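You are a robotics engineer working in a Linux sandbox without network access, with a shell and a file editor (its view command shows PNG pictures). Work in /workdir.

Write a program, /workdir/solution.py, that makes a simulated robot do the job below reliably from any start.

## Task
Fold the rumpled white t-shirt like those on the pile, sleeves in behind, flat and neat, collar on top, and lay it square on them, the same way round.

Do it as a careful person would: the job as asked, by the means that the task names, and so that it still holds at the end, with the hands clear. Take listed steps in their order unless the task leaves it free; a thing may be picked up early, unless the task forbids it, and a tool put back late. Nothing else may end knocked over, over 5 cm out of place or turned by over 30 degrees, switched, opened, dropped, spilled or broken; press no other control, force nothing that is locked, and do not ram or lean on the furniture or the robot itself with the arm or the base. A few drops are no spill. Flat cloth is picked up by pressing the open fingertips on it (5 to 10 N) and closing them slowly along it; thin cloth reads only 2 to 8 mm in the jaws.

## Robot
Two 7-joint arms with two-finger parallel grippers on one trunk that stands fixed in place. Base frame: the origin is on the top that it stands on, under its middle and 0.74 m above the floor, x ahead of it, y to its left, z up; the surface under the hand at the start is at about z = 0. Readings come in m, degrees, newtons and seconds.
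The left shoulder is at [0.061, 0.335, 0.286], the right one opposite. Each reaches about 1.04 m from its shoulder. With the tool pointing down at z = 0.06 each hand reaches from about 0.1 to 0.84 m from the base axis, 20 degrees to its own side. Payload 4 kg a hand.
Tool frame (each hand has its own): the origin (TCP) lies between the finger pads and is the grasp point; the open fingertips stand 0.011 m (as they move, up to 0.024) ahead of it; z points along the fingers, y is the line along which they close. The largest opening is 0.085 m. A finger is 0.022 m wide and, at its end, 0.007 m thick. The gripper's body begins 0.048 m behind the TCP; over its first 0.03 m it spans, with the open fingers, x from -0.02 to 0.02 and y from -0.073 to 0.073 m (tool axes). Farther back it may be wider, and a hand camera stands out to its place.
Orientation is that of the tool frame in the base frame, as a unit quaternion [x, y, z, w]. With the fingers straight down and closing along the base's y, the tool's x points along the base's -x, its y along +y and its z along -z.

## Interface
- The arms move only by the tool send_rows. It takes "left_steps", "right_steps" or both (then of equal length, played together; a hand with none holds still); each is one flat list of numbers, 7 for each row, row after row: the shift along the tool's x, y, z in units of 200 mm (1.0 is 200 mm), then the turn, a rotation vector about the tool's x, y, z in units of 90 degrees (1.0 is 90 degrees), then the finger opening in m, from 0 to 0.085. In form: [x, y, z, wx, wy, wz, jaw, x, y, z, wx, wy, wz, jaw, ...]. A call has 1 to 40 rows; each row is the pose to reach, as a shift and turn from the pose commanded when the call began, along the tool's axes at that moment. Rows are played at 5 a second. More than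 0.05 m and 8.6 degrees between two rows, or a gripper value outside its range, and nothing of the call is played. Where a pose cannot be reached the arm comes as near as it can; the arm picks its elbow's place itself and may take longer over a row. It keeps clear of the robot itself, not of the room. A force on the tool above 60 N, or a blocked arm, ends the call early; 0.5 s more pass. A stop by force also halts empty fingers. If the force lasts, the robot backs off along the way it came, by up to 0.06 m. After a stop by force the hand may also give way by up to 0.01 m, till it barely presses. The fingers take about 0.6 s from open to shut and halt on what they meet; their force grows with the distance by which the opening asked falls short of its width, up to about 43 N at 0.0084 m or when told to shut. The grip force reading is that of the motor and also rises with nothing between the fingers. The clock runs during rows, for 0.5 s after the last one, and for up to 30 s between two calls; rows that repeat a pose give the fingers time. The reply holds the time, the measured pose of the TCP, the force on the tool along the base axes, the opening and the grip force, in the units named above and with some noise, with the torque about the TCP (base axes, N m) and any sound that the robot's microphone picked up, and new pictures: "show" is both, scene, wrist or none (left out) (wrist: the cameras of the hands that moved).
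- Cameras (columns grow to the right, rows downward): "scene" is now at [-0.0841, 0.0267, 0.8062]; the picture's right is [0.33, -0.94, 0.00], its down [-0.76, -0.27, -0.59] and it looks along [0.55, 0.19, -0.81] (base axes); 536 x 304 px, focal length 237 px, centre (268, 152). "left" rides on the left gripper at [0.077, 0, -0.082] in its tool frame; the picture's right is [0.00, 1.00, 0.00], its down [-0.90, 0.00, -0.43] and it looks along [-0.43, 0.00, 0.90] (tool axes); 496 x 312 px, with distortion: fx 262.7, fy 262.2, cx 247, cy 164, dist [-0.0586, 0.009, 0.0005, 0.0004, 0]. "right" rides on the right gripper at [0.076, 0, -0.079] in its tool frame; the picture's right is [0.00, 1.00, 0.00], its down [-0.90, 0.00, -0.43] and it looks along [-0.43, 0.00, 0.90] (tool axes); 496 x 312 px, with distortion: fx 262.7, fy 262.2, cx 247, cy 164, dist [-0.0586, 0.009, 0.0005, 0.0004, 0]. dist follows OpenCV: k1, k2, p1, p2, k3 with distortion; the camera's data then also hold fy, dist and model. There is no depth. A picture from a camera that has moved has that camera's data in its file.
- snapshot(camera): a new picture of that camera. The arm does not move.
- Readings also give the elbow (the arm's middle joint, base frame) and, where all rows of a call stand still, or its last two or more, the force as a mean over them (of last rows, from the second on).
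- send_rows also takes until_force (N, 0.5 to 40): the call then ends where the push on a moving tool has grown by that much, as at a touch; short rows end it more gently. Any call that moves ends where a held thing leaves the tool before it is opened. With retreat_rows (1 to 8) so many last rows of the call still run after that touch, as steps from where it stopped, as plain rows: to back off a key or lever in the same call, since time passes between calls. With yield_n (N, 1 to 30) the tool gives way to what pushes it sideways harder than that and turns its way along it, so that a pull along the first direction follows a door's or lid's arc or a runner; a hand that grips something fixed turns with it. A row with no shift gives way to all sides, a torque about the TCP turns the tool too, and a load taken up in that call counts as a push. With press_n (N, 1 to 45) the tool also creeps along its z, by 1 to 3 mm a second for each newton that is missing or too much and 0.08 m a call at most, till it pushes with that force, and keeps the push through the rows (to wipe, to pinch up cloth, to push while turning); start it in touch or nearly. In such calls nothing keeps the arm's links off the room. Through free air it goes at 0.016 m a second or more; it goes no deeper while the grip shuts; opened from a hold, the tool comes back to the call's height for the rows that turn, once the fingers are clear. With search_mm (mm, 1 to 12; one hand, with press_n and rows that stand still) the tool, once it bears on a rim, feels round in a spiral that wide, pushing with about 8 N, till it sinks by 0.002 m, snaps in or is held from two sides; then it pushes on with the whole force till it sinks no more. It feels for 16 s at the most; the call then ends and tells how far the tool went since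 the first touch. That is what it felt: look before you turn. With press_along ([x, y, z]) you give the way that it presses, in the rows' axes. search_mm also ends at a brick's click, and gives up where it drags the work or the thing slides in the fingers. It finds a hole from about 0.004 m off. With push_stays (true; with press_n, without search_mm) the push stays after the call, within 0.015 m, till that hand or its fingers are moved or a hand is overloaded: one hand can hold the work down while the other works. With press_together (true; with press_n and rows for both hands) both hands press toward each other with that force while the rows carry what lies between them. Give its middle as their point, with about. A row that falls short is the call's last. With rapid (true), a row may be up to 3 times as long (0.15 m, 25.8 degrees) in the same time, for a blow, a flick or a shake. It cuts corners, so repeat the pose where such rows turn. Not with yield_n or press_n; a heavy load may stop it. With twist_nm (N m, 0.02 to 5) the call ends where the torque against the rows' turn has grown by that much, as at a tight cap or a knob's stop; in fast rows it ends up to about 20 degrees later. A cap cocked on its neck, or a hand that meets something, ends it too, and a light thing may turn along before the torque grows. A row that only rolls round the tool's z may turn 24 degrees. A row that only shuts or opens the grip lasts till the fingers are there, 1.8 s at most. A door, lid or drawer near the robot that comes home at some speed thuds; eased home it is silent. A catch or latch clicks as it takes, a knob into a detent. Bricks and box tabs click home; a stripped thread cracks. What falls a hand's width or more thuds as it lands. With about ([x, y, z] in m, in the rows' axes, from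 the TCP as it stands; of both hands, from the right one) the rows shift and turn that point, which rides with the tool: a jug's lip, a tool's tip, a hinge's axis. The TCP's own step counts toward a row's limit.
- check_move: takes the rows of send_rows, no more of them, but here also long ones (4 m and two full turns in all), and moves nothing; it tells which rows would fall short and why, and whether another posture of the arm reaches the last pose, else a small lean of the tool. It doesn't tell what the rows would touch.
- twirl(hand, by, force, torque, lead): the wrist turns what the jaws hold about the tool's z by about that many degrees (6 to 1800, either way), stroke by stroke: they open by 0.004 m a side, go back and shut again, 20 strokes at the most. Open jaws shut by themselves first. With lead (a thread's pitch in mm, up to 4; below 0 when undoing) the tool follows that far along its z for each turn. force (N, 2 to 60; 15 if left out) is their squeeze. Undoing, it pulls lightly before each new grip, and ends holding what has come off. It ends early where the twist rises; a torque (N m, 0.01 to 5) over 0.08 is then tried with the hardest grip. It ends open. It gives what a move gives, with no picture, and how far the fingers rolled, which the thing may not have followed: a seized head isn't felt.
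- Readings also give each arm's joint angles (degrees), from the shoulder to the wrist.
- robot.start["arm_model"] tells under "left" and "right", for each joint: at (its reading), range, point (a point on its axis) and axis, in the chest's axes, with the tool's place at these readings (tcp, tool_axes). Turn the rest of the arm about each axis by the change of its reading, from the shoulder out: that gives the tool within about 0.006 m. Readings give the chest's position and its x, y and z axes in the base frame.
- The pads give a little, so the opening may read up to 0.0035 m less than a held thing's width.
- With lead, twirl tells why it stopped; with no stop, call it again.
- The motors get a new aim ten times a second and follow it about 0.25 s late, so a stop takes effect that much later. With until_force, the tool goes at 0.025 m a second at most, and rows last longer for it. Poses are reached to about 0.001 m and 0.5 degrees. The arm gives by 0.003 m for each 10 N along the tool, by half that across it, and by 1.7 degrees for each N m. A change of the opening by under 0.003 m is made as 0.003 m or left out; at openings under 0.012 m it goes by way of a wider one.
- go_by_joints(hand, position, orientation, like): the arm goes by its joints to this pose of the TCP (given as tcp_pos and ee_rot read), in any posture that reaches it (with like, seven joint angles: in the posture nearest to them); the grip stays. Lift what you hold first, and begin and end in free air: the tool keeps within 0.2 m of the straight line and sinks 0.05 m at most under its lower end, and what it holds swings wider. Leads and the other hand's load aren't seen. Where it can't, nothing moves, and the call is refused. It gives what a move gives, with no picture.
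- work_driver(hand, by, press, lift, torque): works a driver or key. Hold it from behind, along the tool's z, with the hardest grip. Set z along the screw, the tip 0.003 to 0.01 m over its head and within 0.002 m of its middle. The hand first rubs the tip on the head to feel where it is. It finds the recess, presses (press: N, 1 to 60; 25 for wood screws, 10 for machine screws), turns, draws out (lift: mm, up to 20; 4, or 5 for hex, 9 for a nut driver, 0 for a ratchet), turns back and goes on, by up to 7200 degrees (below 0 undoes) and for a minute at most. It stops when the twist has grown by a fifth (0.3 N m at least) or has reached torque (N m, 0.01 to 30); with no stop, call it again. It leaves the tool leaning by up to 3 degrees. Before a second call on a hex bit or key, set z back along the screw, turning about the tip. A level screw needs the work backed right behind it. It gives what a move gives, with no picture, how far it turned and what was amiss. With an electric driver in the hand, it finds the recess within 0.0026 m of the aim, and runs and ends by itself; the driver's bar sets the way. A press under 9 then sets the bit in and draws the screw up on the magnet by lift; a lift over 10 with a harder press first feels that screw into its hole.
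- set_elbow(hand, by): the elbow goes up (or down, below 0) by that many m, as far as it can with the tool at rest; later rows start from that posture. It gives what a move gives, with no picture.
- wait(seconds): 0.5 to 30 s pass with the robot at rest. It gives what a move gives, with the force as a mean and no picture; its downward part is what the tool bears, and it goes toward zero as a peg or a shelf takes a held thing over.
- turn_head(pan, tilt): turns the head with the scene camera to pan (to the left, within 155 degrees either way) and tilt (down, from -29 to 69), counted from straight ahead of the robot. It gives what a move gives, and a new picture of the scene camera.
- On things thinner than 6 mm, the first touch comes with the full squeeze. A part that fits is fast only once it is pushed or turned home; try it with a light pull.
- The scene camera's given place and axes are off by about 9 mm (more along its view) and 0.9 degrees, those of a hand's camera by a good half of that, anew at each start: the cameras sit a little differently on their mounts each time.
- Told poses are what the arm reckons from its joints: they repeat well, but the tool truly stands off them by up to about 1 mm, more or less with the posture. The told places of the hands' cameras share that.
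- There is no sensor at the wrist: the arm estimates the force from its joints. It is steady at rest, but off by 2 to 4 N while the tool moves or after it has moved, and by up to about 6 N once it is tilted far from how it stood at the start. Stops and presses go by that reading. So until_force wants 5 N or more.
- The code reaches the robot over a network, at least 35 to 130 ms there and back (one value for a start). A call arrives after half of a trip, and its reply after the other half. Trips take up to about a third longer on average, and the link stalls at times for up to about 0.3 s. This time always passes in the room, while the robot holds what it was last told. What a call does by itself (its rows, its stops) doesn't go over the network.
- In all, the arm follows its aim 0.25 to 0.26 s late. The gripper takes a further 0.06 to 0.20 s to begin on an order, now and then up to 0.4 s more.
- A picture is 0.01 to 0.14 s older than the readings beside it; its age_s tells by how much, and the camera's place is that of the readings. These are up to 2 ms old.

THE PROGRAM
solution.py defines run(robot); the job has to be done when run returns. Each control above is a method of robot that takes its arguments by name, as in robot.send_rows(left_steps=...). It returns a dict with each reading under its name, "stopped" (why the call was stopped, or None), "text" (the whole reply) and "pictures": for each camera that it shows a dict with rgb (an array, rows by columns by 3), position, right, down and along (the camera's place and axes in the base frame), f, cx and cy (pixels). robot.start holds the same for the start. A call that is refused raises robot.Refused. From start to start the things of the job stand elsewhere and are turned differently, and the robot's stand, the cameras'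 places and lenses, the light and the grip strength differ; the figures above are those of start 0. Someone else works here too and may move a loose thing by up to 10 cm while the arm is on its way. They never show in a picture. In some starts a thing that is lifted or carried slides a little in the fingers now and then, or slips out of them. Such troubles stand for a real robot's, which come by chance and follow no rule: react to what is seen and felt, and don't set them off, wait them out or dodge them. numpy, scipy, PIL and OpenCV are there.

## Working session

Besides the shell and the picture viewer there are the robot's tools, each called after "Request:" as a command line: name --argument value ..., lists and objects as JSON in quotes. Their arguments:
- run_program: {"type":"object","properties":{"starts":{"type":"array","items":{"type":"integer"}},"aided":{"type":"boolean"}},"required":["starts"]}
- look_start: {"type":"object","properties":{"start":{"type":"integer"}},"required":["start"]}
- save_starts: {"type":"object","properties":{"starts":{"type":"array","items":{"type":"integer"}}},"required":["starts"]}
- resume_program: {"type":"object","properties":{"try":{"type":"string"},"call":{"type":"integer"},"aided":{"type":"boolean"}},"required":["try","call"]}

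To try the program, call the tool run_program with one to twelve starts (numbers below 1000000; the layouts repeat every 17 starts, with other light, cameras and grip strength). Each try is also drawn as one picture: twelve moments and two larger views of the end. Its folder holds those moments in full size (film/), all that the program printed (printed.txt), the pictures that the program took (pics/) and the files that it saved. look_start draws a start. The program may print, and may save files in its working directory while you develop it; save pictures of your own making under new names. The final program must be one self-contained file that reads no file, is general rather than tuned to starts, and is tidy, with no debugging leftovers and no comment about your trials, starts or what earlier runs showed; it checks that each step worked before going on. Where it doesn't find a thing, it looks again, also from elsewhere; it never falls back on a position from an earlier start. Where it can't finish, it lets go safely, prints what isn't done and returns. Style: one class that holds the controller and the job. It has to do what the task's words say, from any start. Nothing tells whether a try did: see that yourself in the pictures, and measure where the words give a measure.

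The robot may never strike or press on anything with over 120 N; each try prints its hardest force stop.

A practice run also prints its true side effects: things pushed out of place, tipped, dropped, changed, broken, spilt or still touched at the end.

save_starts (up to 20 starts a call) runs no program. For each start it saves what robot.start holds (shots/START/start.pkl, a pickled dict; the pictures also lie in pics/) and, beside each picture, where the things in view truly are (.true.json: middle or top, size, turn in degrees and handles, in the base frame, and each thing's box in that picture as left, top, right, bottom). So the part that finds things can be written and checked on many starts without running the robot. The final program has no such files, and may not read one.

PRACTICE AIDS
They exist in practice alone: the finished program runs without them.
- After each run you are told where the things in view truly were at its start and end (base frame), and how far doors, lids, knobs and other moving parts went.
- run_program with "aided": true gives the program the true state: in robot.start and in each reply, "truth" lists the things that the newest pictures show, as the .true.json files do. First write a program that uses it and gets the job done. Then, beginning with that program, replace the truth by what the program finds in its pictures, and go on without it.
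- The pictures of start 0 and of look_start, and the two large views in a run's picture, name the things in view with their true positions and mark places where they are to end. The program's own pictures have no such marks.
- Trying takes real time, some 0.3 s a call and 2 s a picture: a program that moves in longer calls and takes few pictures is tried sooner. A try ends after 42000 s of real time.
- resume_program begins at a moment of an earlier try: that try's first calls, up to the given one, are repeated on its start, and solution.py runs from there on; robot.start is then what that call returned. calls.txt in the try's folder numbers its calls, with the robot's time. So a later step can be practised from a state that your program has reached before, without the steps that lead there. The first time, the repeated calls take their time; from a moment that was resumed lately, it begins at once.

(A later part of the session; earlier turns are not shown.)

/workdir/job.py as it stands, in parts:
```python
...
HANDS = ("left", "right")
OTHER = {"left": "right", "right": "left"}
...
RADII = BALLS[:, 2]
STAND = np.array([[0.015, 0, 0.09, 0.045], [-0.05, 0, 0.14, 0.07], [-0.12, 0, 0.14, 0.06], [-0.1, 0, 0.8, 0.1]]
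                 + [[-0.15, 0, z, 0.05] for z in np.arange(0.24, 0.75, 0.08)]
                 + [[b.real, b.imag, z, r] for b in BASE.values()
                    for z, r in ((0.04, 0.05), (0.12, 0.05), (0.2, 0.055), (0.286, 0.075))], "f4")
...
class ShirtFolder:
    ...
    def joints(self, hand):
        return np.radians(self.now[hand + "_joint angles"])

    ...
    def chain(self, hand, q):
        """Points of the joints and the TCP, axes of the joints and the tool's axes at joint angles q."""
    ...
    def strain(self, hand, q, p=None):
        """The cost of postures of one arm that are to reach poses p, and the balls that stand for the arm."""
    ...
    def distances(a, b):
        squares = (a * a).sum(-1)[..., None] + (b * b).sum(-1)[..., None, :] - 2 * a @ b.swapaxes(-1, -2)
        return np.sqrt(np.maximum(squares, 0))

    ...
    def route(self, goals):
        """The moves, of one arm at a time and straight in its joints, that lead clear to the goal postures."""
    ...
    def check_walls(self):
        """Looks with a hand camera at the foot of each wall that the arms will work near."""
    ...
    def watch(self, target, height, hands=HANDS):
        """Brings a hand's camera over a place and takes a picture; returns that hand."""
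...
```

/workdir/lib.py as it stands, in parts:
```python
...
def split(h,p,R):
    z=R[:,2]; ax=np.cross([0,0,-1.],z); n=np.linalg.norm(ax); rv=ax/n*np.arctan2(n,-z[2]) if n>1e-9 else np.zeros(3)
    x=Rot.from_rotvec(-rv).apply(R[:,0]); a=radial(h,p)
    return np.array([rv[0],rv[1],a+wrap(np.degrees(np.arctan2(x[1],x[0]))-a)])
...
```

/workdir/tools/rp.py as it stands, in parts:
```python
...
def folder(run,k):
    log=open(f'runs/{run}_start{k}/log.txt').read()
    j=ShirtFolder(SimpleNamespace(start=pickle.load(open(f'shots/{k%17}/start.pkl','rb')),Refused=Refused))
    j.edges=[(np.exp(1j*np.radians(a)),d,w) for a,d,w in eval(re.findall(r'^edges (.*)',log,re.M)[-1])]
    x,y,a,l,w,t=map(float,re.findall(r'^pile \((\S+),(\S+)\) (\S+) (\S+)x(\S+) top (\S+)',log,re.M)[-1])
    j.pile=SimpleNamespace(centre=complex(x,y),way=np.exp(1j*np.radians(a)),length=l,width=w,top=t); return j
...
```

```bash
cd /workdir && cat tools/sheet.py; ls runs/017_start207/*.png runs/017_start61/*.png | xargs -n1 basename | tr '\n' ' '; python tools/sheet.py view/s.png 1 3 runs/017_start60/v1[1-5]*.png runs/017_start207/v*packet.png runs/017_start207/v*_end_*.png
```

```text
import sys,glob,cv2,numpy as np,os
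# sheet.py out scale cols files...
out,sc,cols=sys.argv[1],float(sys.argv[2]),int(sys.argv[3]); T=[]
for f in sys.argv[4:]:
    im=cv2.imread(f)
    if im is None: continue
    im=cv2.resize(im,None,fx=sc,fy=sc,interpolation=cv2.INTER_AREA if sc<1 else cv2.INTER_CUBIC)
    cv2.putText(im,f.replace('runs/','').replace('pics/','').replace('start','').replace('.png',''),(3,12),0,0.42,(0,0,255),1); T.append(im)
H=max(t.shape[0] for t in T); W=max(t.shape[1] for t in T)
T=[cv2.copyMakeBorder(t,0,H-t.shape[0],0,W-t.shape[1],0) for t in T]
while len(T)%cols: T.append(T[0]*0)
cv2.imwrite(out,np.vstack([np.hstack(T[i:i+cols]) for i in range(0,len(T),cols)]))
film.png v01_draw_out.png v02_open_up.png v03_pair.png v04_flat.png v05_pair.png v06_flat.png v07_side.png v08_side.png v09_side.png v10_side.png v11_packet.png v12_end_top.png v13_end_side0.png v14_end_side1.png v15_end_side2.png film.png v01_draw_out.png v02_draw_out.png v03_open_up.png v04_pair.png v05_flat.png v06_pair.png v07_flat.png v08_side.png v09_side.png v10_side.png v11_packet.png 
```

View /workdir/view/s.png

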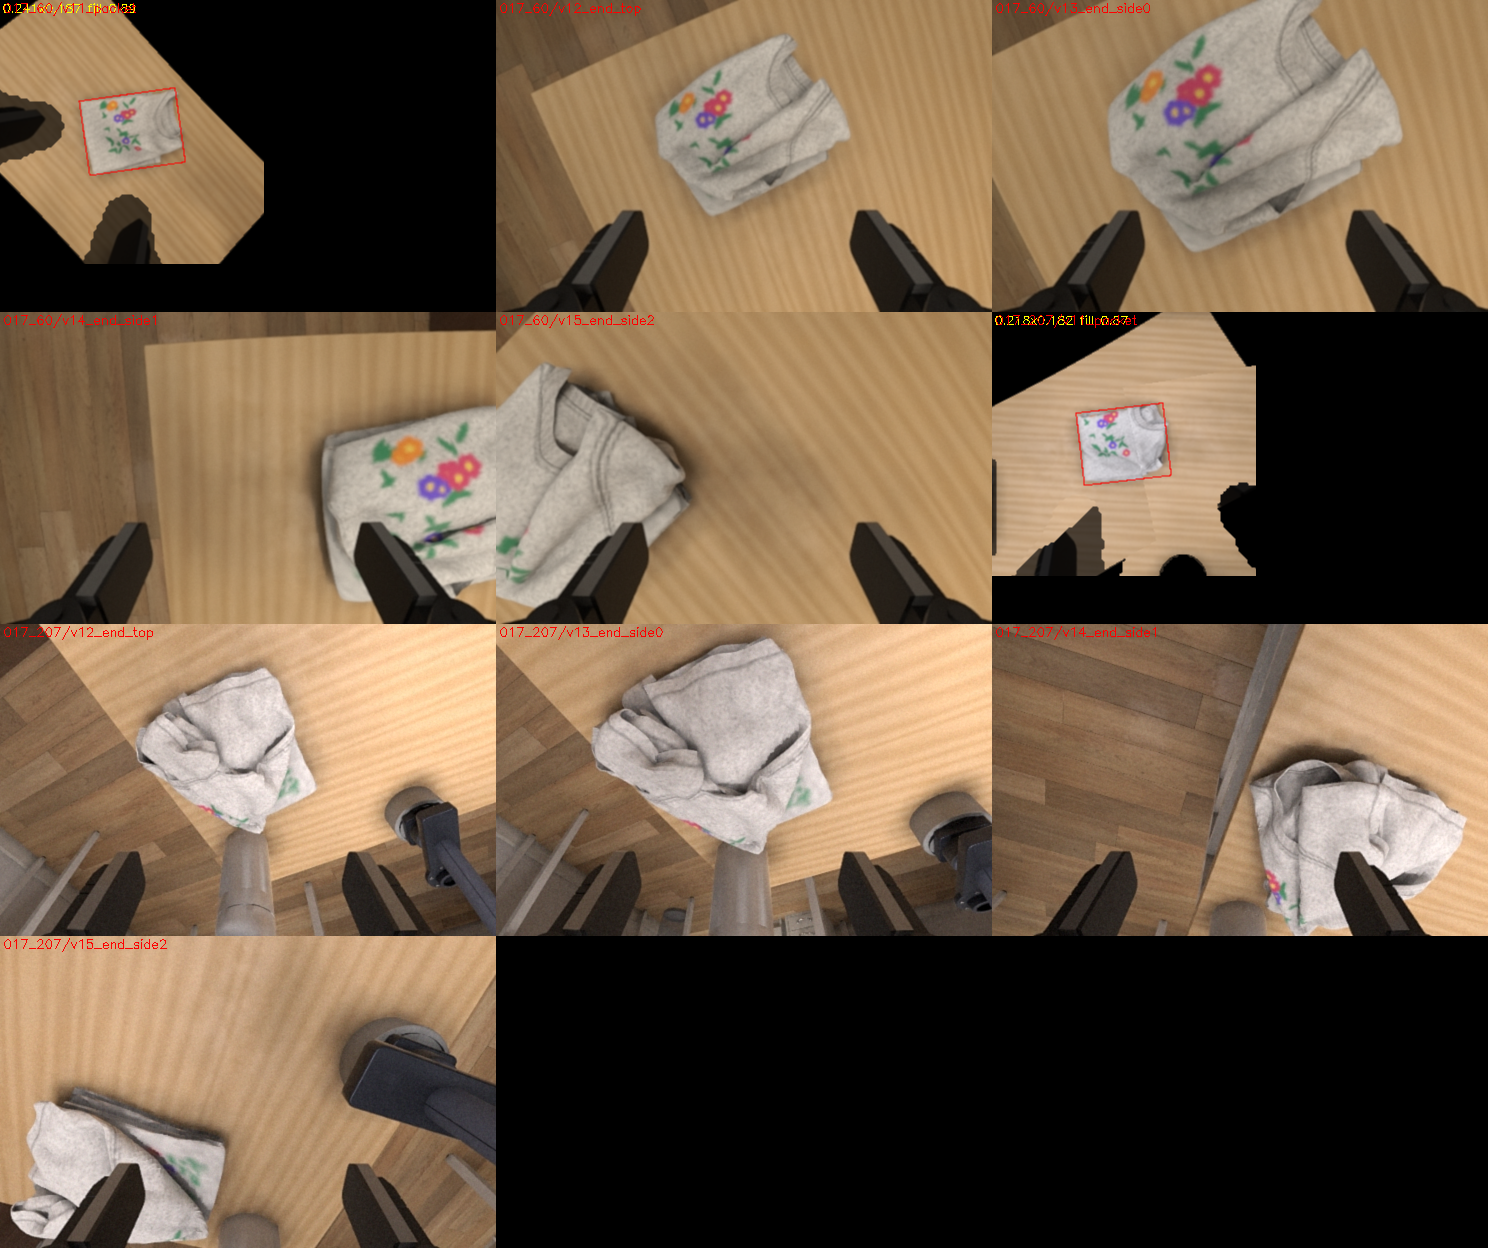

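View /workdir/runs/017_start61/film.png

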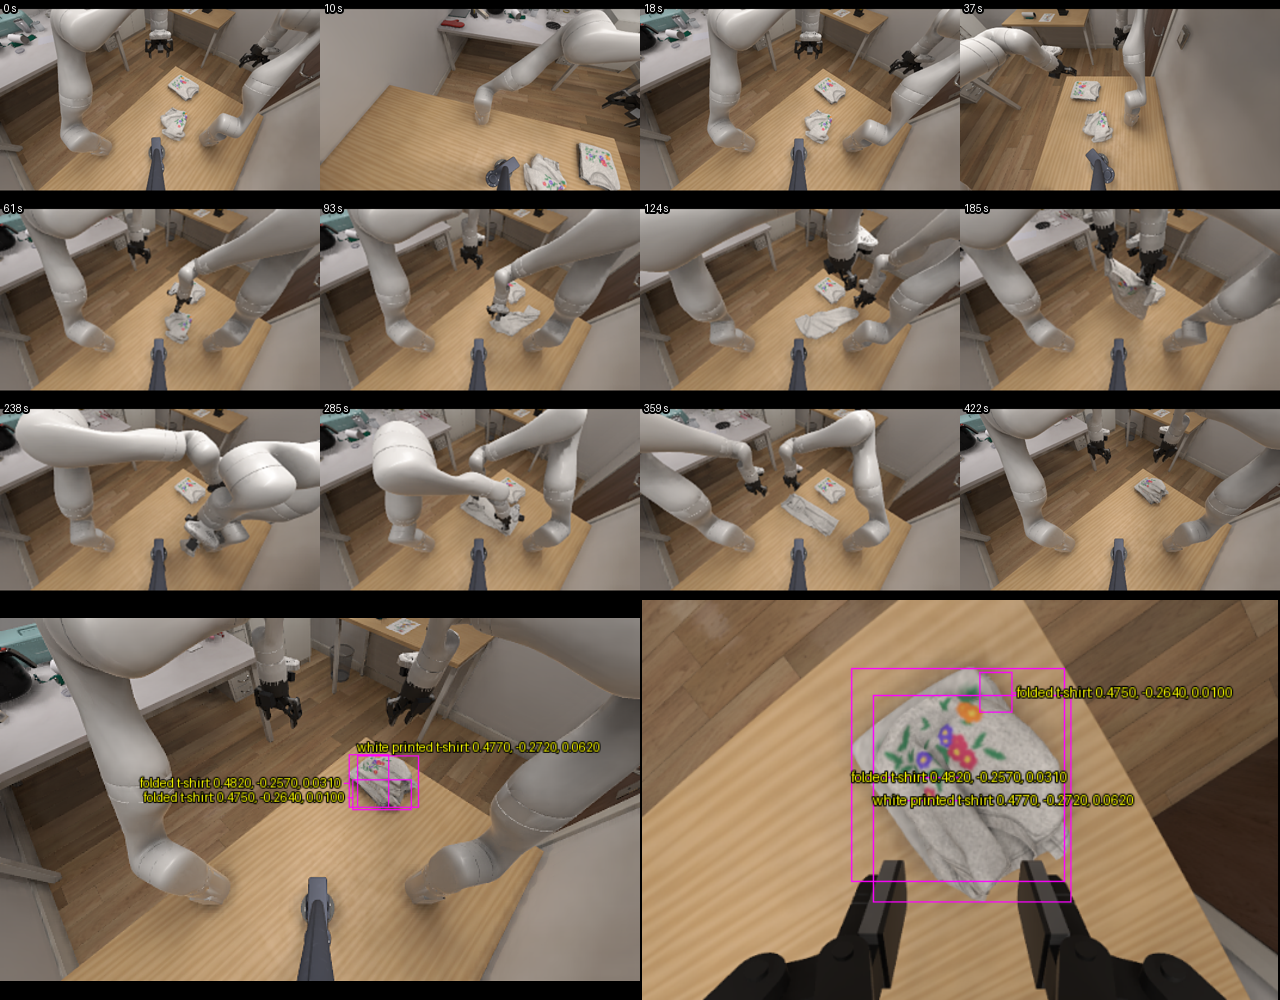

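```bash
cd /workdir && grep -n -B7 -A3 REFUSED runs/017_start64/log.txt | cut -c1-170 | head -90; grep -n -A2 'STOP' runs/017_start64/log.txt | cut -c1-200
```

```text
1-{'real_budget': 6300, 'CARRY_HEM': True, 'PACKET_BITE': 0.022, 'WANT_HEM': False}
2-[1] t=3.7 real=9 turn_head pan_round<find_table<run
3-[2] t=5.6 real=5 turn_head pan_round<find_table<run
4-[3] t=8.8 real=9 turn_head pan_round<find_table<run
5-[4] t=10.6 real=5 turn_head pan_round<find_table<run
6-[5] t=12.4 real=5 turn_head pan_round<find_table<run
7-edges [(45, 1.02, False), (135, 0.325, False), (-135, 0.76, True), (-45, 0.5, True)]
8:  REFUSED go_by_joints it found no way there; nothing moved
9-trying again: the right hand cannot get there: it found no way there; nothing moved
10-[7] t=15.3 real=2 2 move<let_go<recovering<run
11-     l [0.435, 0.614, 0.315] F[0.2, 0.2, -0.3] w0.085 g0.2 q[-21, 23, 25, 77, -10, 82, -134]
--
41-     l [0.445, 0.366, 0.467] F[0.0, 2.7, 0.6] w0.085 g0.0 q[-7, 4, -1, 73, 0, 94, 0]
42-LOOK (0.377,0.358) area 0.034 cut 0
43-   TRUE {'centre': [0.378, 0.344, 0.024], 'corners': [[0.384, 0.474, 0.012], [0.287, 0.29, 0.011], [0.392, 0.228, 0.001], [0.473, 0.421, 0.027]], 'top_z': 0.068, 'own_
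44-flat m0.27 e11.6 shainf (0.053,0.401) 11
45-crease m0.54 e10.5 [ 1.58 -0.  ]
46-pairs 
47-HANDLE draw_out cost 0.5 total -6.2 {'left': ['(0.381,0.436)', 0, '(0.343,0.393)', -26, 10]}
48:  REFUSED go_by_joints it found no way there; nothing moved
49-trying again: the right hand cannot get there: it found no way there; nothing moved
50-[26] t=54.7 real=4 2 move<let_go<recovering<spread_out
51-     l [0.445, 0.366, 0.467] F[-0.4, 2.7, 0.9] w0.085 g0.1 q[-7, 4, -1, 73, 0, 94, 0]
--
78-[38] t=93.3 real=4 1 move<watch<look<spread_out
79-     l [0.254, 0.049, 0.459] F[-0.4, 2.6, 0.3] w0.085 g0.1 q[51, -8, -3, 89, -1, 82, 1]
80-LOOK (0.211,-0.009) area 0.059 cut 0
81-   TRUE {'centre': [0.201, -0.012, 0.014], 'corners': [[0.044, -0.059, 0.006], [0.111, -0.167, 0.016], [0.366, -0.018, 0.008], [0.284, 0.164, 0.019]], 'top_z': 0.051, 
82-HANDLE draw_out cost 0.6 total 0.6 {'left': ['(0.331,0.107)', 0, '(0.360,-0.140)', -103, 0]}
83-[39] t=99.0 real=14 go_by_joints travel<approach<handle<draw_out
84-     l [0.408, 0.236, 0.3] F[-1.3, 0.9, 1.2] w0.085 g0.0 q[18, 8, 4, 99, -1, 73, 1]
85:  REFUSED go_by_joints it found no way there; nothing moved
86-trying again: the right hand cannot get there: it found no way there; nothing moved
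87-[41] t=100.0 real=2 2 move<let_go<recovering<spread_out
88-     l [0.407, 0.235, 0.3] F[-0.6, 0.0, 0.5] w0.085 g0.1 q[19, 8, 4, 99, -1, 73, 1]
--
114-     l [0.609, 0.087, 0.128] F[-1.0, -0.4, 0.4] w0.03 g0.1 q[7, 43, -13, 83, -13, 45, 67]
115-   audit ['travel', 'watch', 'look']: left 0.0@0 right 7.9@0 clash 0.0@0 of 25
116-   audit ['travel', 'watch', 'look']: left 0.0@0 right 7.9@0 clash 0.0@0 of 25
117-[52] t=132.1 real=14 go_by_joints travel<watch<look<spread_out
118-     l [0.408, 0.236, 0.3] F[-0.7, 1.6, 0.4] w0.03 g0.0 q[15, 8, 0, 99, 0, 73, 0]
119-[53] t=135.1 real=8 go_by_joints travel<watch<look<spread_out
120-     r [0.188, 0.154, 0.3] F[0.3, 0.7, -1.9] w0.085 g0.1 q[74, 27, -2, 72, 1, 81, -1]
121:  REFUSED go_by_joints it found no way there; nothing moved
122-trying again: the right hand cannot get there: it found no way there; nothing moved
123-[55] t=136.5 real=3 2 move<let_go<recovering<spread_out
124-     l [0.408, 0.236, 0.3] F[-0.7, 1.4, 0.5] w0.0499 g0.0 q[15, 8, 0, 99, 0, 73, 0]
125-[56] t=137.4 real=2 2 move<let_go<recovering<spread_out
126-     r [0.189, 0.154, 0.3] F[0.3, 0.5, -1.9] w0.085 g0.0 q[74, 27, -2, 72, 1, 81, -1]
127:  REFUSED go_by_joints it found no way there; nothing moved
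128-trying again: the right hand cannot get there: it found no way there; nothing moved
129-[58] t=139.4 real=3 2 move<let_go<recovering<spread_out
130-     l [0.408, 0.236, 0.3] F[-0.9, 1.6, 0.3] w0.0499 g0.0 q[15, 8, 0, 99, 0, 73, 0]
131-[59] t=140.3 real=2 2 move<let_go<recovering<spread_out
132-     r [0.189, 0.154, 0.3] F[0.5, 0.5, -1.8] w0.085 g0.1 q[74, 27, -2, 72, 1, 81, -1]
133:  REFUSED go_by_joints it found no way there; nothing moved
134-trying again: the right hand cannot get there: it found no way there; nothing moved
135-[61] t=142.1 real=2 2 move<let_go<recovering<spread_out
136-     l [0.408, 0.236, 0.3] F[-0.8, 1.5, 0.4] w0.0499 g0.2 q[15, 8, 0, 99, 0, 73, 0]
137-[62] t=143.1 real=3 2 move<let_go<recovering<spread_out
138-     r [0.189, 0.154, 0.3] F[0.4, 0.5, -1.8] w0.085 g0.1 q[74, 27, -2, 72, 1, 81, -1]
139:  REFUSED go_by_joints it found no way there; nothing moved
140-trying again: the right hand cannot get there: it found no way there; nothing moved
141-[64] t=144.8 real=2 2 move<let_go<recovering<spread_out
142-     l [0.408, 0.236, 0.3] F[-0.9, 1.7, 0.4] w0.0499 g0.1 q[15, 8, 0, 99, 0, 73, 0]
143-[65] t=145.8 real=3 2 move<let_go<recovering<spread_out
144-     r [0.189, 0.154, 0.3] F[0.4, 0.5, -1.9] w0.085 g0.1 q[74, 27, -2, 72, 1, 81, -1]
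145:  REFUSED go_by_joints it found no way there; nothing moved
146-trying again: the right hand cannot get there: it found no way there; nothing moved
147-[67] t=147.4 real=3 2 move<let_go<recovering<spread_out
148-     l [0.408, 0.236, 0.3] F[-0.8, 1.4, 0.4] w0.0499 g0.0 q[15, 8, 0, 99, 0, 73, 0]
149-[68] t=148.4 real=2 2 move<let_go<recovering<spread_out
150-     r [0.189, 0.154, 0.3] F[0.5, 0.5, -1.8] w0.085 g0.1 q[74, 27, -2, 72, 1, 81, -1]
151:  REFUSED go_by_joints it found no way there; nothing moved
152-trying again: the right hand cannot get there: it found no way there; nothing moved
153-[70] t=150.7 real=2 2 move<let_go<recovering<spread_out
154-     l [0.408, 0.236, 0.3] F[-0.8, 1.8, 0.5] w0.0499 g0.1 q[15, 8, 0, 99, 0, 73, 0]
155-[71] t=151.6 real=3 2 move<let_go<recovering<spread_out
156-     r [0.189, 0.154, 0.3] F[0.4, 0.5, -1.8] w0.085 g0.0 q[74, 27, -2, 72, 1, 81, -1]
157:  REFUSED go_by_joints it found no way there; nothing moved
158-trying again: the right hand cannot get there: it found no way there; nothing moved
159-[73] t=153.6 real=2 2 move<let_go<recovering<spread_out
160-     l [0.408, 0.236, 0.3] F[-0.7, 1.5, 0.1] w0.0499 g0.1 q[15, 8, 0, 99, 0, 73, 0]
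161-[74] t=154.5 real=2 2 move<let_go<recovering<spread_out
162-     r [0.189, 0.154, 0.3] F[0.5, 0.6, -1.9] w0.085 g0.0 q[74, 27, -2, 72, 1, 81, -1]
163:  REFUSED go_by_joints it found no way there; nothing moved
164-trying again: the right hand cannot get there: it found no way there; nothing moved
165-[76] t=156.2 real=2 2 move<let_go<recovering<spread_out
166-     l [0.408, 0.236, 0.3] F[-0.9, 1.6, 0.7] w0.0499 g0.0 q[15, 8, 0, 99, 0, 73, 0]
--
172:[79] t=161.6 real=5 go_by_joints travel<watch<look<spread_out STOP=stopped (right hand): the arm was blocked; the commanded pose is now the measured one
173-     r [0.385, 0.067, 0.462] F[0.1, 0.9, 0.3] w0.085 g0.1 q[51, 26, 2, 44, -2, 104, 1]
174-trying again: the right hand was held up: stopped (right hand): the arm was blocked; the commanded pose is now the measured one
```

```bash
cd /workdir && cat > tools/refused.py <<'E'
import sys,re; sys.path[:0]=['/workdir/tools']
from rp import *
np.set_printoptions(linewidth=200,suppress=True)
run=sys.argv[1]
for d in sorted(glob.glob(f'runs/{run}_*')):
    k=int(d.split('start')[1]); L=open(d+'/log.txt').read().split('\n'); q={h:None for h in HANDS}; last=None; pend=[]
    for i,l in enumerate(L):
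        m=re.match(r'     ([lr]) .*? q(\[.*?\])',l)
        if m:
            h={'l':'left','r':'right'}[m[1]]; new=eval(m[2])
            if 'go_by' in L[i-1] and any(p==h for p in pend): print('      then',h,q[h],'->',new,'other',q[OTHER[h]],L[i-1].split()[4][7:30]); pend=[]
            q[h]=new
        if 'REFUSED' in l:
            h=re.search(r'the (\w+) hand',L[i+1])[1]; key=(h,tuple(np.round(np.array((q['left'] or [0])+(q['right'] or [0]))/5)))
            ctx=[x for x in L[max(0,i-3):i] if x.startswith(('HANDLE','   audit'))]
            if key!=last: print(k,'REF',h,q[h],'other',q[OTHER[h]],[c[:90] for c in ctx][-1:])
            last=key; pend=[h]
E
python tools/refused.py 017 | cut -c1-210; grep -c REFUSED runs/014_*/log.txt | tr '\n' ' '; diff <(sed -n '/def rests/,/def parking/p' old_job2.py) <(sed -n '/def rests/,/def parking/p' job.py)
```

```text
51 REF right [74, 27, -2, 72, 1, 81, -1] other [12, 8, -3, 99, 1, 73, -1] []
      then right [74, 27, -2, 72, 1, 81, -1] -> [50, 26, 2, 44, -1, 104, 1] other [-4, 8, 2, 99, 0, 73, 1] watch<look<spread_out
51 REF right [74, 27, -2, 73, 1, 80, -1] other [17, 8, 2, 99, 0, 73, 0] []
      then right [74, 27, -2, 73, 1, 80, -1] -> [49, 0, 0, 82, 0, 79, 0] other [17, 8, 2, 99, 0, 73, 0] watch<look<spread_out
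51 REF right [74, 27, -2, 73, 1, 80, -1] other [-4, 8, 2, 99, 0, 73, 1] ["   audit ['travel', 'approach', 'handle']: left 0.0@0 right 4.3@0 clash 0.0@0 of 25"]
      then right [74, 27, -2, 73, 1, 80, 0] -> [19, 8, 5, 125, -1, 47, 1] other [-13, 8, 2, 125, -1, 47, 1] approach<handle<draw_ou
51 REF right [74, 27, -2, 72, 1, 81, -1] other [15, 8, 1, 99, 0, 73, 0] []
52 REF right [78, 6, -2, 76, 0, 79, 0] other [-8, -2, 11, 104, 0, 74, 0] ["HANDLE draw_out cost 1.4 total -5.6 {'left': ['(0.220,0.213)', 21, '(0.498,0.282)', 30, 0]"]
      then right [78, 6, -2, 76, 0, 79, 0] -> [74, 15, 0, 62, 0, 90, 0] other [-8, -2, 11, 104, 0, 74, 0] watch<look<spread_out
52 REF right [74, 15, 0, 62, 0, 90, 0] other [-8, -2, 11, 104, 0, 74, 0] ["HANDLE draw_out cost 1.3 total -5.9 {'left': ['(0.219,0.212)', 21, '(0.392,0.228)', 37, 0]"]
      then right [74, 15, 0, 62, 0, 90, 0] -> [74, 3, -1, 79, 0, 79, 0] other [-8, -2, 11, 104, 0, 74, 0] watch<look<spread_out
52 REF right [74, 3, -1, 79, 0, 79, 0] other [-8, -2, 11, 104, 0, 74, 0] ["HANDLE draw_out cost 1.7 total -7.7 {'left': ['(0.219,0.214)', 21, '(0.281,-0.211)', -157,"]
      then right [74, 3, -1, 79, 0, 79, 0] -> [74, 15, -1, 62, 1, 91, 0] other [-8, -2, 11, 104, 0, 74, 0] watch<look<spread_out
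52 REF right [74, 15, -1, 62, 1, 91, 0] other [-8, -2, 11, 104, 0, 74, 0] ["HANDLE draw_out cost 1.2 total -7.4 {'left': ['(0.219,0.213)', 20, '(0.330,0.230)', 44, 10"]
      then right [74, 15, -1, 62, 1, 91, 0] -> [35, 27, 0, 72, 0, 81, 0] other [-8, -2, 11, 104, 0, 74, 0] watch<look<spread_out
53 REF right [82, 8, -4, 99, 1, 73, -1] other [39, -9, 0, 90, -1, 80, 1] []
53 REF right [82, 8, -4, 99, 1, 73, -1] other [40, 15, 0, 60, 0, 98, 0] []
      then right [82, 8, -4, 99, 1, 73, -1] -> [74, 8, -1, 125, 0, 47, 0] other [-4, 27, 1, 73, 0, 80, 0] watch<look<spread_out
53 REF right [75, 8, 0, 124, 0, 47, 0] other [54, 44, 1, 75, -1, 61, -93] []
      then right [75, 8, 0, 125, 0, 47, 0] -> [50, 12, 1, 66, 0, 89, 1] other [4, 27, -1, 73, 0, 80, -1] watch<look<spread_out
53 REF right [50, 12, 1, 66, 0, 89, 1] other [4, 27, -1, 73, 0, 80, -1] ["HANDLE draw_out cost 1.3 total -12.4 {'left': ['(0.372,-0.155)', 0, '(0.348,0.297)', 134, "]
      then right [50, 12, 1, 66, 0, 89, 1] -> [50, 26, 2, 43, -1, 104, 1] other [4, 27, -1, 73, 0, 80, 0] watch<look<spread_out
53 REF right [50, 26, 2, 43, -1, 104, 1] other [4, 27, -1, 73, 0, 80, 0] ["HANDLE draw_out cost 1.3 total -8.7 {'left': ['(0.396,-0.139)', 0, '(0.348,0.297)', 125, 1"]
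      then right [50, 26, 2, 43, -1, 104, 1] -> [49, 0, 0, 82, 0, 79, 0] other [4, 27, -1, 73, 0, 80, 0] watch<look<spread_out
53 REF right [49, 0, 0, 82, 0, 79, 0] other [4, 27, -1, 73, 0, 80, 0] ["HANDLE draw_out cost 0.5 total -11.7 {'left': ['(0.369,-0.160)', 0, '(0.237,-0.147)', 0, 0"]
      then right [49, 0, 0, 82, 0, 79, 0] -> [74, 27, -2, 73, 1, 80, -1] other [4, 27, -1, 73, 0, 80, 0] watch<look<spread_out
53 REF right [74, 27, -2, 73, 1, 80, -1] other [4, 27, -1, 73, 0, 80, 0] []
      then right [74, 27, -2, 73, 1, 80, 0] -> [50, 0, 1, 82, 0, 79, 1] other [4, 27, -1, 73, 0, 80, 0] watch<look<spread_out
53 REF right [75, 8, 0, 99, 0, 72, 0] other [44, -7, -1, 89, 0, 80, 0] []
53 REF right [75, 8, 0, 99, 0, 72, 0] other [44, 16, 0, 58, 0, 99, 0] []
      then right [75, 8, 0, 99, 0, 72, 0] -> [61, 2, 9, 80, 0, 79, 1] other [6, 27, 2, 73, -1, 80, 1] watch<look<spread_out
59 REF left [66, 15, -3, 64, 1, 82, -1] other [-15, 27, 1, 72, 0, 81, 0] ["HANDLE draw_out cost 0.3 total -6.1 {'right': ['(0.376,-0.181)', 0, '(0.332,-0.378)', -59,"]
      then left [66, 15, -3, 64, 1, 82, -1] -> [64, 16, -2, 64, 0, 82, 0] other [-15, 27, 1, 72, 0, 81, 0] watch<look<spread_out
60 REF right [82, 8, -3, 99, 1, 73, -1] other [37, -3, -11, 85, -1, 79, 1] []
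      then right [82, 8, -3, 99, 1, 73, -1] -> [50, 8, 1, 70, 0, 88, 1] other [5, 27, 0, 73, 0, 80, 0] watch<look<spread_out
60 REF right [74, 27, -2, 72, 1, 81, -1] other [-21, 18, 3, 86, -2, 57, 2] ["   audit ['travel', 'approach', 'handle']: left 0.0@0 right 2.7@0 clash 0.0@0 of 25"]
      then right [74, 27, -2, 72, 1, 81, -1] -> [81, 8, -5, 99, 1, 73, -1] other [-21, 18, 3, 86, -2, 57, 2] watch<look<packet
61 REF right [55, 4, 3, 74, 0, 92, 0] other [16, 27, 2, 72, -1, 81, 1] []
      then right [55, 4, 3, 74, 0, 92, 0] -> [15, 27, 0, 72, 0, 81, 0] other [16, 27, 2, 72, -1, 81, 1] watch<look<spread_out
64 REF right None other None []
64 REF right [51, 28, 0, 79, 0, 73, 129] other [-7, 4, -1, 73, 0, 94, 0] ["HANDLE draw_out cost 0.5 total -6.2 {'left': ['(0.381,0.436)', 0, '(0.343,0.393)', -26, 10"]
      then right [51, 28, 0, 79, 0, 73, 129] -> [65, 24, 0, 56, 0, 71, 0] other [-7, 4, -1, 73, 0, 94, 0] watch<look<spread_out
64 REF right [35, 27, 0, 73, 0, 80, 0] other [18, 8, 4, 99, -1, 73, 1] ["HANDLE draw_out cost 0.6 total 0.6 {'left': ['(0.331,0.107)', 0, '(0.360,-0.140)', -103, 0"]
      then right [35, 27, 0, 73, 0, 80, 0] -> [27, 8, 3, 99, -1, 73, 1] other [60, 4, -6, 75, 0, 91, 0] approach<handle<draw_ou
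64 REF right [74, 27, -2, 72, 1, 81, -1] other [15, 8, 0, 99, 0, 73, 0] []
      then right [74, 27, -2, 72, 1, 81, -1] -> [51, 26, 2, 44, -2, 104, 1] other [-3, 8, 3, 99, -1, 73, 1] watch<look<spread_out
64 REF right [51, 26, 2, 44, -2, 104, 1] other [-2, 8, 3, 99, 0, 73, 0] ["   audit ['travel', 'watch', 'look']: left 0.0@0 right 5.8@0 clash 0.0@0 of 25"]
64 REF right [51, 26, 2, 44, -2, 104, 1] other [-14, 8, 2, 99, 0, 73, 0] ["   audit ['travel', 'watch', 'look']: left 0.0@0 right 5.4@0 clash 0.0@0 of 25"]
      then right [51, 26, 2, 44, -2, 104, 1] -> [73, 27, -3, 73, 1, 80, -1] other [-14, 8, 2, 99, 0, 73, 0] watch<look<spread_out
64 REF right [73, 27, -3, 73, 1, 80, -1] other [-14, 8, 2, 99, 0, 73, 0] ["   audit ['travel', 'watch', 'look']: left 0.0@0 right 5.4@0 clash 0.0@0 of 25"]
runs/014_start34/log.txt:0 runs/014_start35/log.txt:0 runs/014_start36/log.txt:0 runs/014_start37/log.txt:0 runs/014_start38/log.txt:0 runs/014_start39/log.txt:0 runs/014_start42/log.txt:0 runs/014_start43/log.txt:0 runs/014_start45/log.txt:0 runs/014_start46/log.txt:1 runs/014_start47/log.txt:0 runs/014_start49/log.txt:1 4c4,5
<         return self.posture(hand, pose(BASE[hand] + out * np.array([0.31, 0.48]), 0.3, np.angle(out)).reshape(-1, 7))
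---
>         poses = pose(BASE[hand] + out * np.array([0.29, 0.36, 0.5]), np.array([0.18, 0.3, 0.3]), np.angle(out))
>         return self.posture(hand, poses.reshape(-1, 7))
17c18
<             costs[hand] = cost + 0.05 + np.abs(change).max(-1) / 8
---
>             costs[hand] = cost + 0.05 + np.abs(change).max(-1) / 8 + self.doubt * self.random.random(cost.shape) ** 4
22a24
>             weights[clash.max(2) > np.maximum(clash[:, :, [0, -1]].max(2) + 1, 7)] = 0
27a30,31
>             if after[node] < 0:
>                 raise Mishap("the arms have no clear way there")
```

```bash
cd /workdir && cat > /tmp/t.py <<'E'
import sys,re; sys.path[:0]=['/workdir/tools']
from rp import *
np.set_printoptions(linewidth=200,suppress=True)
def setq(j,**Q):
    j.now=dict(j.now)
    for h,q in Q.items():
        P,_,T=j.chain(h,np.radians(q)); j.now.update({h+'_joint angles':np.array(q,float),h+'_tcp_pos':P[7],h+'_elbow':P[3],h+'_ee_rot':Rotation.from_matrix(T).as_quat()})
class Stop(Exception): pass
def show(j):
    def travel(goals):
        print(' goals',{h:np.degrees(q).round() for h,q in goals.items()})
        for h,q in j.route(goals):
            Q=np.linspace(j.joints(h),q,25); c,b=j.strain(h,Q); o=j.strain(OTHER[h],j.joints(OTHER[h])[None])[1]
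            gaps=(j.distances(b,o[0])-RADII[:,None]-RADII); tcp=b[:,-1]; dev=np.linalg.norm(tcp-np.linspace(tcp[0],tcp[-1],25),axis=1).max()
            st=(j.distances(b[:,1:],STAND[:,:3])-RADII[1:,None]-STAND[:,3])[:,3:]
            print('  ',h,np.degrees(j.joints(h)).round(),'->',np.degrees(q).round(),'strain %.1f gap %.3f dev %.3f stand %.3f'%(c.max(),gaps.min(),dev,st.min()),'tcp',tcp[-1].round(2),'zmin',tcp[:,2].min().round(2))
            setq(j,**{h:np.degrees(q)})
        raise Stop
    j.travel=travel
j=folder('017',64); j.edges=[(np.exp(1j*np.radians(a)),d,w) for a,d,w in [(45, 1.02, False), (135, 0.325, False), (-135, 0.76, True), (-45, 0.5, True)]]; j.pile=None; show(j)
try: j.check_walls()
except Stop: pass
for k,r,l,t in ((64,[74,27,-2,72,1,81,-1],[15,8,0,99,0,73,0],0.335+0j),(51,[74,27,-2,72,1,81,-1],[15,8,1,99,0,73,0],0.4+0.03j),(53,[82,8,-4,99,1,73,-1],[40,15,0,60,0,98,0],0.35-0.05j)):
    j=folder('017',k); setq(j,left=l,right=r); show(j); print(k)
    try: j.watch(t,0.56)
    except Stop: pass
E
python /tmp/t.py; sed -n 100,120p runs/017_start64/log.txt | cut -c1-160
```

```text
 goals {'left': array([48.,  8.,  0., 84., -0., 69.,  0.]), 'right': array([95.,  8., -0., 99., -0., 73., -0.])}
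   right [ 50.  25.   1.  80.  -0.  75. 131.] -> [95.  8. -0. 99. -0. 73. -0.] strain 0.4 gap 0.133 dev 0.042 stand 0.075 tcp [0.03 0.03 0.3 ] zmin 0.28
   left [ -30.   23.   14.   85.   -6.   73. -135.] -> [48.  8.  0. 84. -0. 69.  0.] strain 0.0 gap 0.132 dev 0.135 stand 0.204 tcp [ 0.38 -0.02  0.4 ] zmin 0.27
64
 goals {'left': array([50., -4.,  0., 86., -0., 79.,  0.]), 'right': array([95.,  8., -0., 99., -0., 73., -0.])}
   right [74. 27. -2. 72.  1. 81. -1.] -> [95.  8. -0. 99. -0. 73. -0.] strain 0.4 gap 0.048 dev 0.016 stand 0.075 tcp [0.03 0.03 0.3 ] zmin 0.3
   left [15.  8.  0. 99.  0. 73.  0.] -> [50. -4.  0. 86. -0. 79.  0.] strain 0.0 gap 0.140 dev 0.026 stand 0.197 tcp [0.31 0.04 0.46] zmin 0.3
51
 goals {'left': array([41., -1.,  0., 83., -0., 79.,  0.]), 'right': array([85.,  8., -0., 99., -0., 73.,  0.])}
   right [74. 27. -2. 72.  1. 81. -1.] -> [85.  8. -0. 99. -0. 73.  0.] strain 0.0 gap 0.051 dev 0.009 stand 0.102 tcp [0.09 0.03 0.3 ] zmin 0.3
   left [15.  8.  1. 99.  0. 73.  0.] -> [41. -1.  0. 83. -0. 79.  0.] strain 0.0 gap 0.136 dev 0.020 stand 0.213 tcp [0.37 0.06 0.46] zmin 0.3
53
 goals {'left': array([53.,  3.,  0., 79., -0., 79.,  0.]), 'right': array([95.,  8., -0., 99., -0., 73., -0.])}
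   right [82.  8. -4. 99.  1. 73. -1.] -> [95.  8. -0. 99. -0. 73. -0.] strain 0.2 gap 0.121 dev 0.001 stand 0.075 tcp [0.03 0.03 0.3 ] zmin 0.3
   left [40. 15.  0. 60.  0. 98.  0.] -> [53.  3.  0. 79. -0. 79.  0.] strain 0.0 gap 0.130 dev 0.004 stand 0.190 tcp [ 0.32 -0.01  0.46] zmin 0.46
   audit ['travel', 'approach', 'handle']: left 0.0@0 right 7.9@24 clash 0.0@0 of 25
   audit ['travel', 'approach', 'handle']: left 0.0@0 right 7.9@0 clash 0.0@0 of 25
[46] t=110.9 real=12 go_by_joints travel<approach<handle<draw_out
     r [0.387, -0.177, 0.3] F[0.4, 0.3, 0.6] w0.085 g0.1 q[27, 8, 3, 99, -1, 73, 1]
[47] t=114.2 real=9 go_by_joints travel<approach<handle<draw_out
     l [0.33, 0.108, 0.125] F[0.4, 1.2, 0.4] w0.085 g0.1 q[37, 21, -3, 120, 2, 39, 36]
   audit ['approach', 'handle', 'draw_out']: left 0.0@0 right 8.0@0 clash 0.0@0 of 1
[48] t=115.5 real=5 1 move<approach<handle<draw_out
     l [0.332, 0.108, 0.125] F[1.1, 0.9, 1.4] w0.0296 g0.0 q[37, 21, -2, 120, 2, 39, 36]
   audit ['go', 'pinch', 'handle']: left 0.0@0 right 8.0@0 clash 0.0@0 of 10
[50] t=118.2 real=60 10 move<go<pinch<handle
     l [0.332, 0.107, 0.028] F[2.5, 4.4, 7.8] w0.0039 g5.6 q[38, 35, -2, 125, 3, 20, 35]
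   audit ['handle', 'draw_out', 'spread_out']: left 0.1@34 right 7.9@0 clash 0.0@0 of 40
[51] t=127.1 real=251 40 move<handle<draw_out<spread_out
     l [0.609, 0.087, 0.128] F[-1.0, -0.4, 0.4] w0.03 g0.1 q[7, 43, -13, 83, -13, 45, 67]
   audit ['travel', 'watch', 'look']: left 0.0@0 right 7.9@0 clash 0.0@0 of 25
   audit ['travel', 'watch', 'look']: left 0.0@0 right 7.9@0 clash 0.0@0 of 25
[52] t=132.1 real=14 go_by_joints travel<watch<look<spread_out
     l [0.408, 0.236, 0.3] F[-0.7, 1.6, 0.4] w0.03 g0.0 q[15, 8, 0, 99, 0, 73, 0]
[53] t=135.1 real=8 go_by_joints travel<watch<look<spread_out
     r [0.188, 0.154, 0.3] F[0.3, 0.7, -1.9] w0.085 g0.1 q[74, 27, -2, 72, 1, 81, -1]
```

```bash
cd /workdir && cat tools/looks.py | head -30; python tools/looks.py 017 0.42 52 53 55 56 57 58 59 60 61 207
```

```text
import sys,glob,pickle,cv2,numpy as np,re
# looks.py run scale starts... : one row per start, every look, with what followed
run,sc=(sys.argv[1],float(sys.argv[2])) if __name__=="__main__" else (0,0); rows=[]; C=0.0025
def loadlook(f):
    o,rgb,m,s,i,fr=pickle.load(open(f,'rb')); n=rgb.shape[0]; u=lambda b:np.unpackbits(b)[:n*n].reshape(n,n)>0
    return o,rgb,u(m),u(s),u(i),u(fr)
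if __name__=='__main__':
  for k in sys.argv[3:]:
    d=f'runs/{run}_start{k}'; log=open(d+'/log.txt').read().split('\nLOOK ')[1:]; T=[]
    for f,l in zip(sorted(glob.glob(d+'/look*.pkl')),log):
        o,rgb,m,s,i,fr=loadlook(f); im=(rgb*(0.45+0.55*s[...,None])).astype('u1').copy()
        h=re.search(r'HANDLE (\w+) .*',l); t=f'{k}:{f[-7:-4]}'
        if h:
            t+=' '+h[1][:4]
            for x,y in re.findall(r"\['\(([-\d.]+),([-\d.]+)\)",h[0]): cv2.circle(im,(int((float(y)-o.imag)/C),int((float(x)-o.real)/C)),3,(0,0,255),-1)
        tr=re.search(r"TRUE (.*)",l)
        if tr:
            tr=eval(tr[1])
            for p,col in zip(tr['own_corners']+[tr['neck']],[(255,0,0),(255,0,0),(0,160,0),(0,160,0),(255,0,255)]): cv2.circle(im,(int((p[1]-o.imag)/C),int((p[0]-o.real)/C)),2,col,-1)
        c=np.argwhere(m); c=(c.min(0)+c.max(0))/2; n=116
        im=cv2.getRectSubPix(im,(2*n,2*n),(float(round(c[1])),float(round(c[0]))))[::-1,::-1]
        im=cv2.resize(im,None,fx=sc,fy=sc,interpolation=cv2.INTER_AREA if sc<1 else cv2.INTER_CUBIC); cv2.putText(im,t,(2,11),0,0.4,(255,255,0),1); T.append(im)
    rows.append(T)
  n=min(max(map(len,rows)),int(2000//rows[0][0].shape[1])); R=[]
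  for T in rows:
    for i in range(0,len(T),n): R.append(np.hstack((T[i:i+n]+[T[0]*0]*n)[:n]))
  cv2.imwrite('view/s.png',np.vstack(R)[...,::-1])
```

View /workdir/view/s.png

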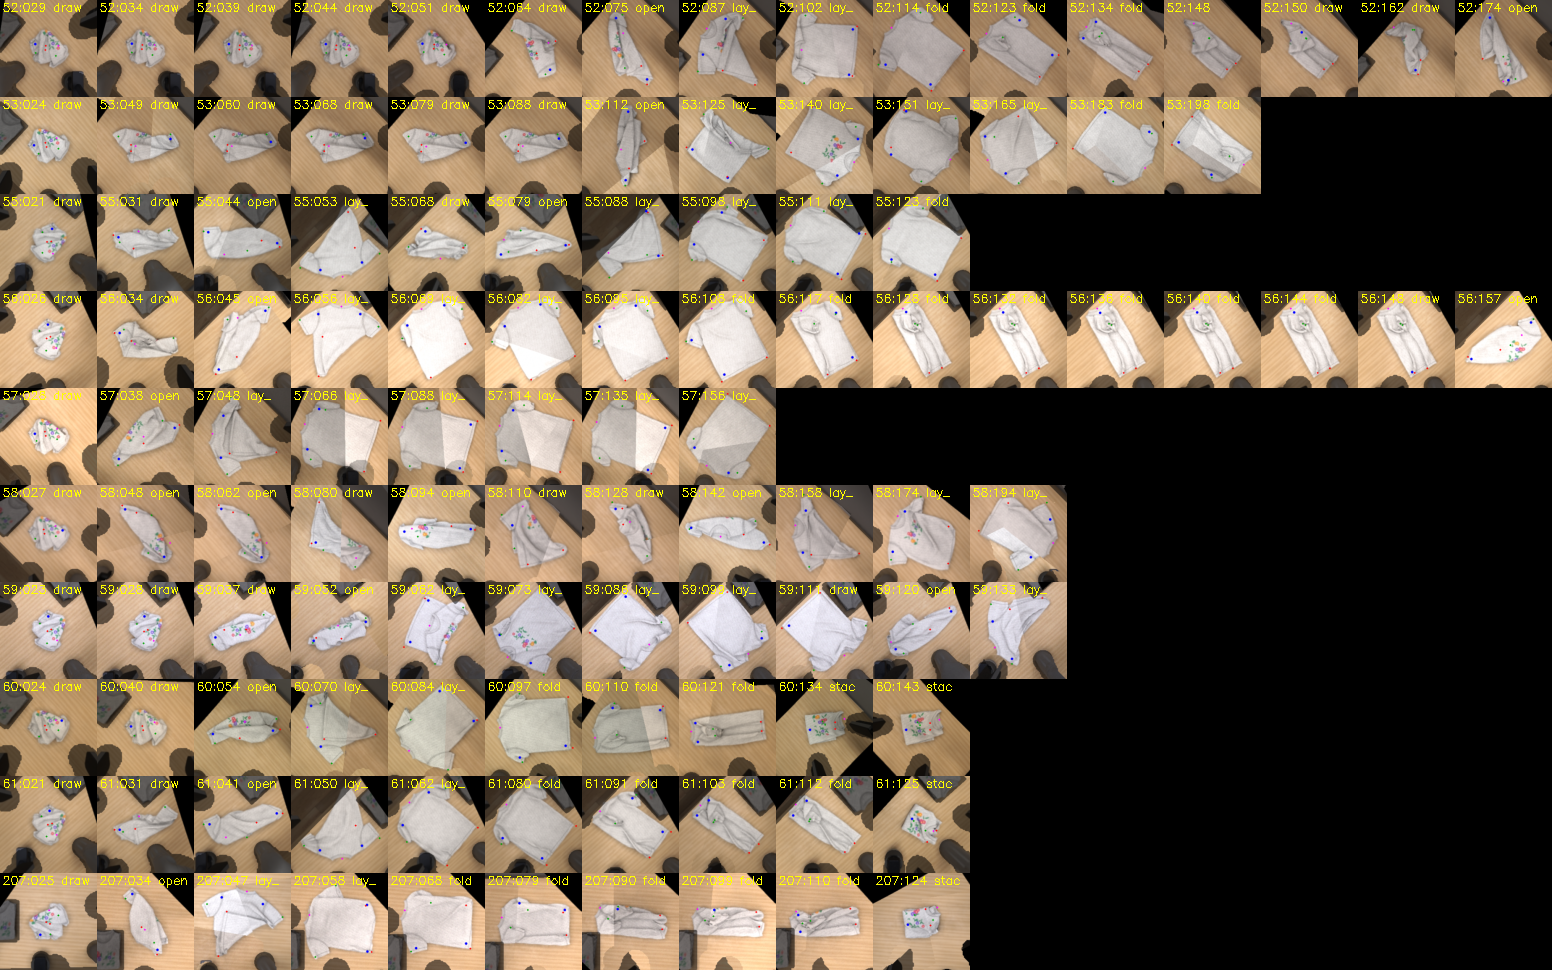

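```bash
cd /workdir && cat tools/big.py | head -20; python tools/big.py 017 1.45 0.29 5 207:68 207:79 207:90 207:99 207:110 60:97 60:110 60:121 60:143 207:124 61:80 61:91 61:103 61:112 61:125 52:114 52:123 52:134 52:148 56:128
```

```text
import sys; sys.path[:0]=['/workdir/tools']
from looks import *
# big.py run scale half cols k:look ...
run,sc,half,cols=sys.argv[1],float(sys.argv[2]),float(sys.argv[3]),int(sys.argv[4]); T=[]
for a in sys.argv[5:]:
    k,n_=a.split(':'); o,rgb,m,s,i,fr=loadlook(f'runs/{run}_start{k}/look{int(n_):03d}.pkl')
    c=np.argwhere(m); c=(c.min(0)+c.max(0))/2; n=int(half/C); g=np.median(rgb[m].max(-1))
    im=np.clip((rgb*(200/g)-60)*1.35,0,255).astype('u1')
    im=cv2.getRectSubPix(im,(2*n,2*n),(float(round(c[1])),float(round(c[0]))))[::-1,::-1]
    im=cv2.resize(im,None,fx=sc,fy=sc,interpolation=cv2.INTER_CUBIC); cv2.putText(im,a,(2,11),0,0.45,(255,255,0),1); T.append(im)
while len(T)%cols: T.append(T[0]*0)
cv2.imwrite('view/s.png',np.vstack([np.hstack(T[i:i+cols]) for i in range(0,len(T),cols)])[...,::-1])
```

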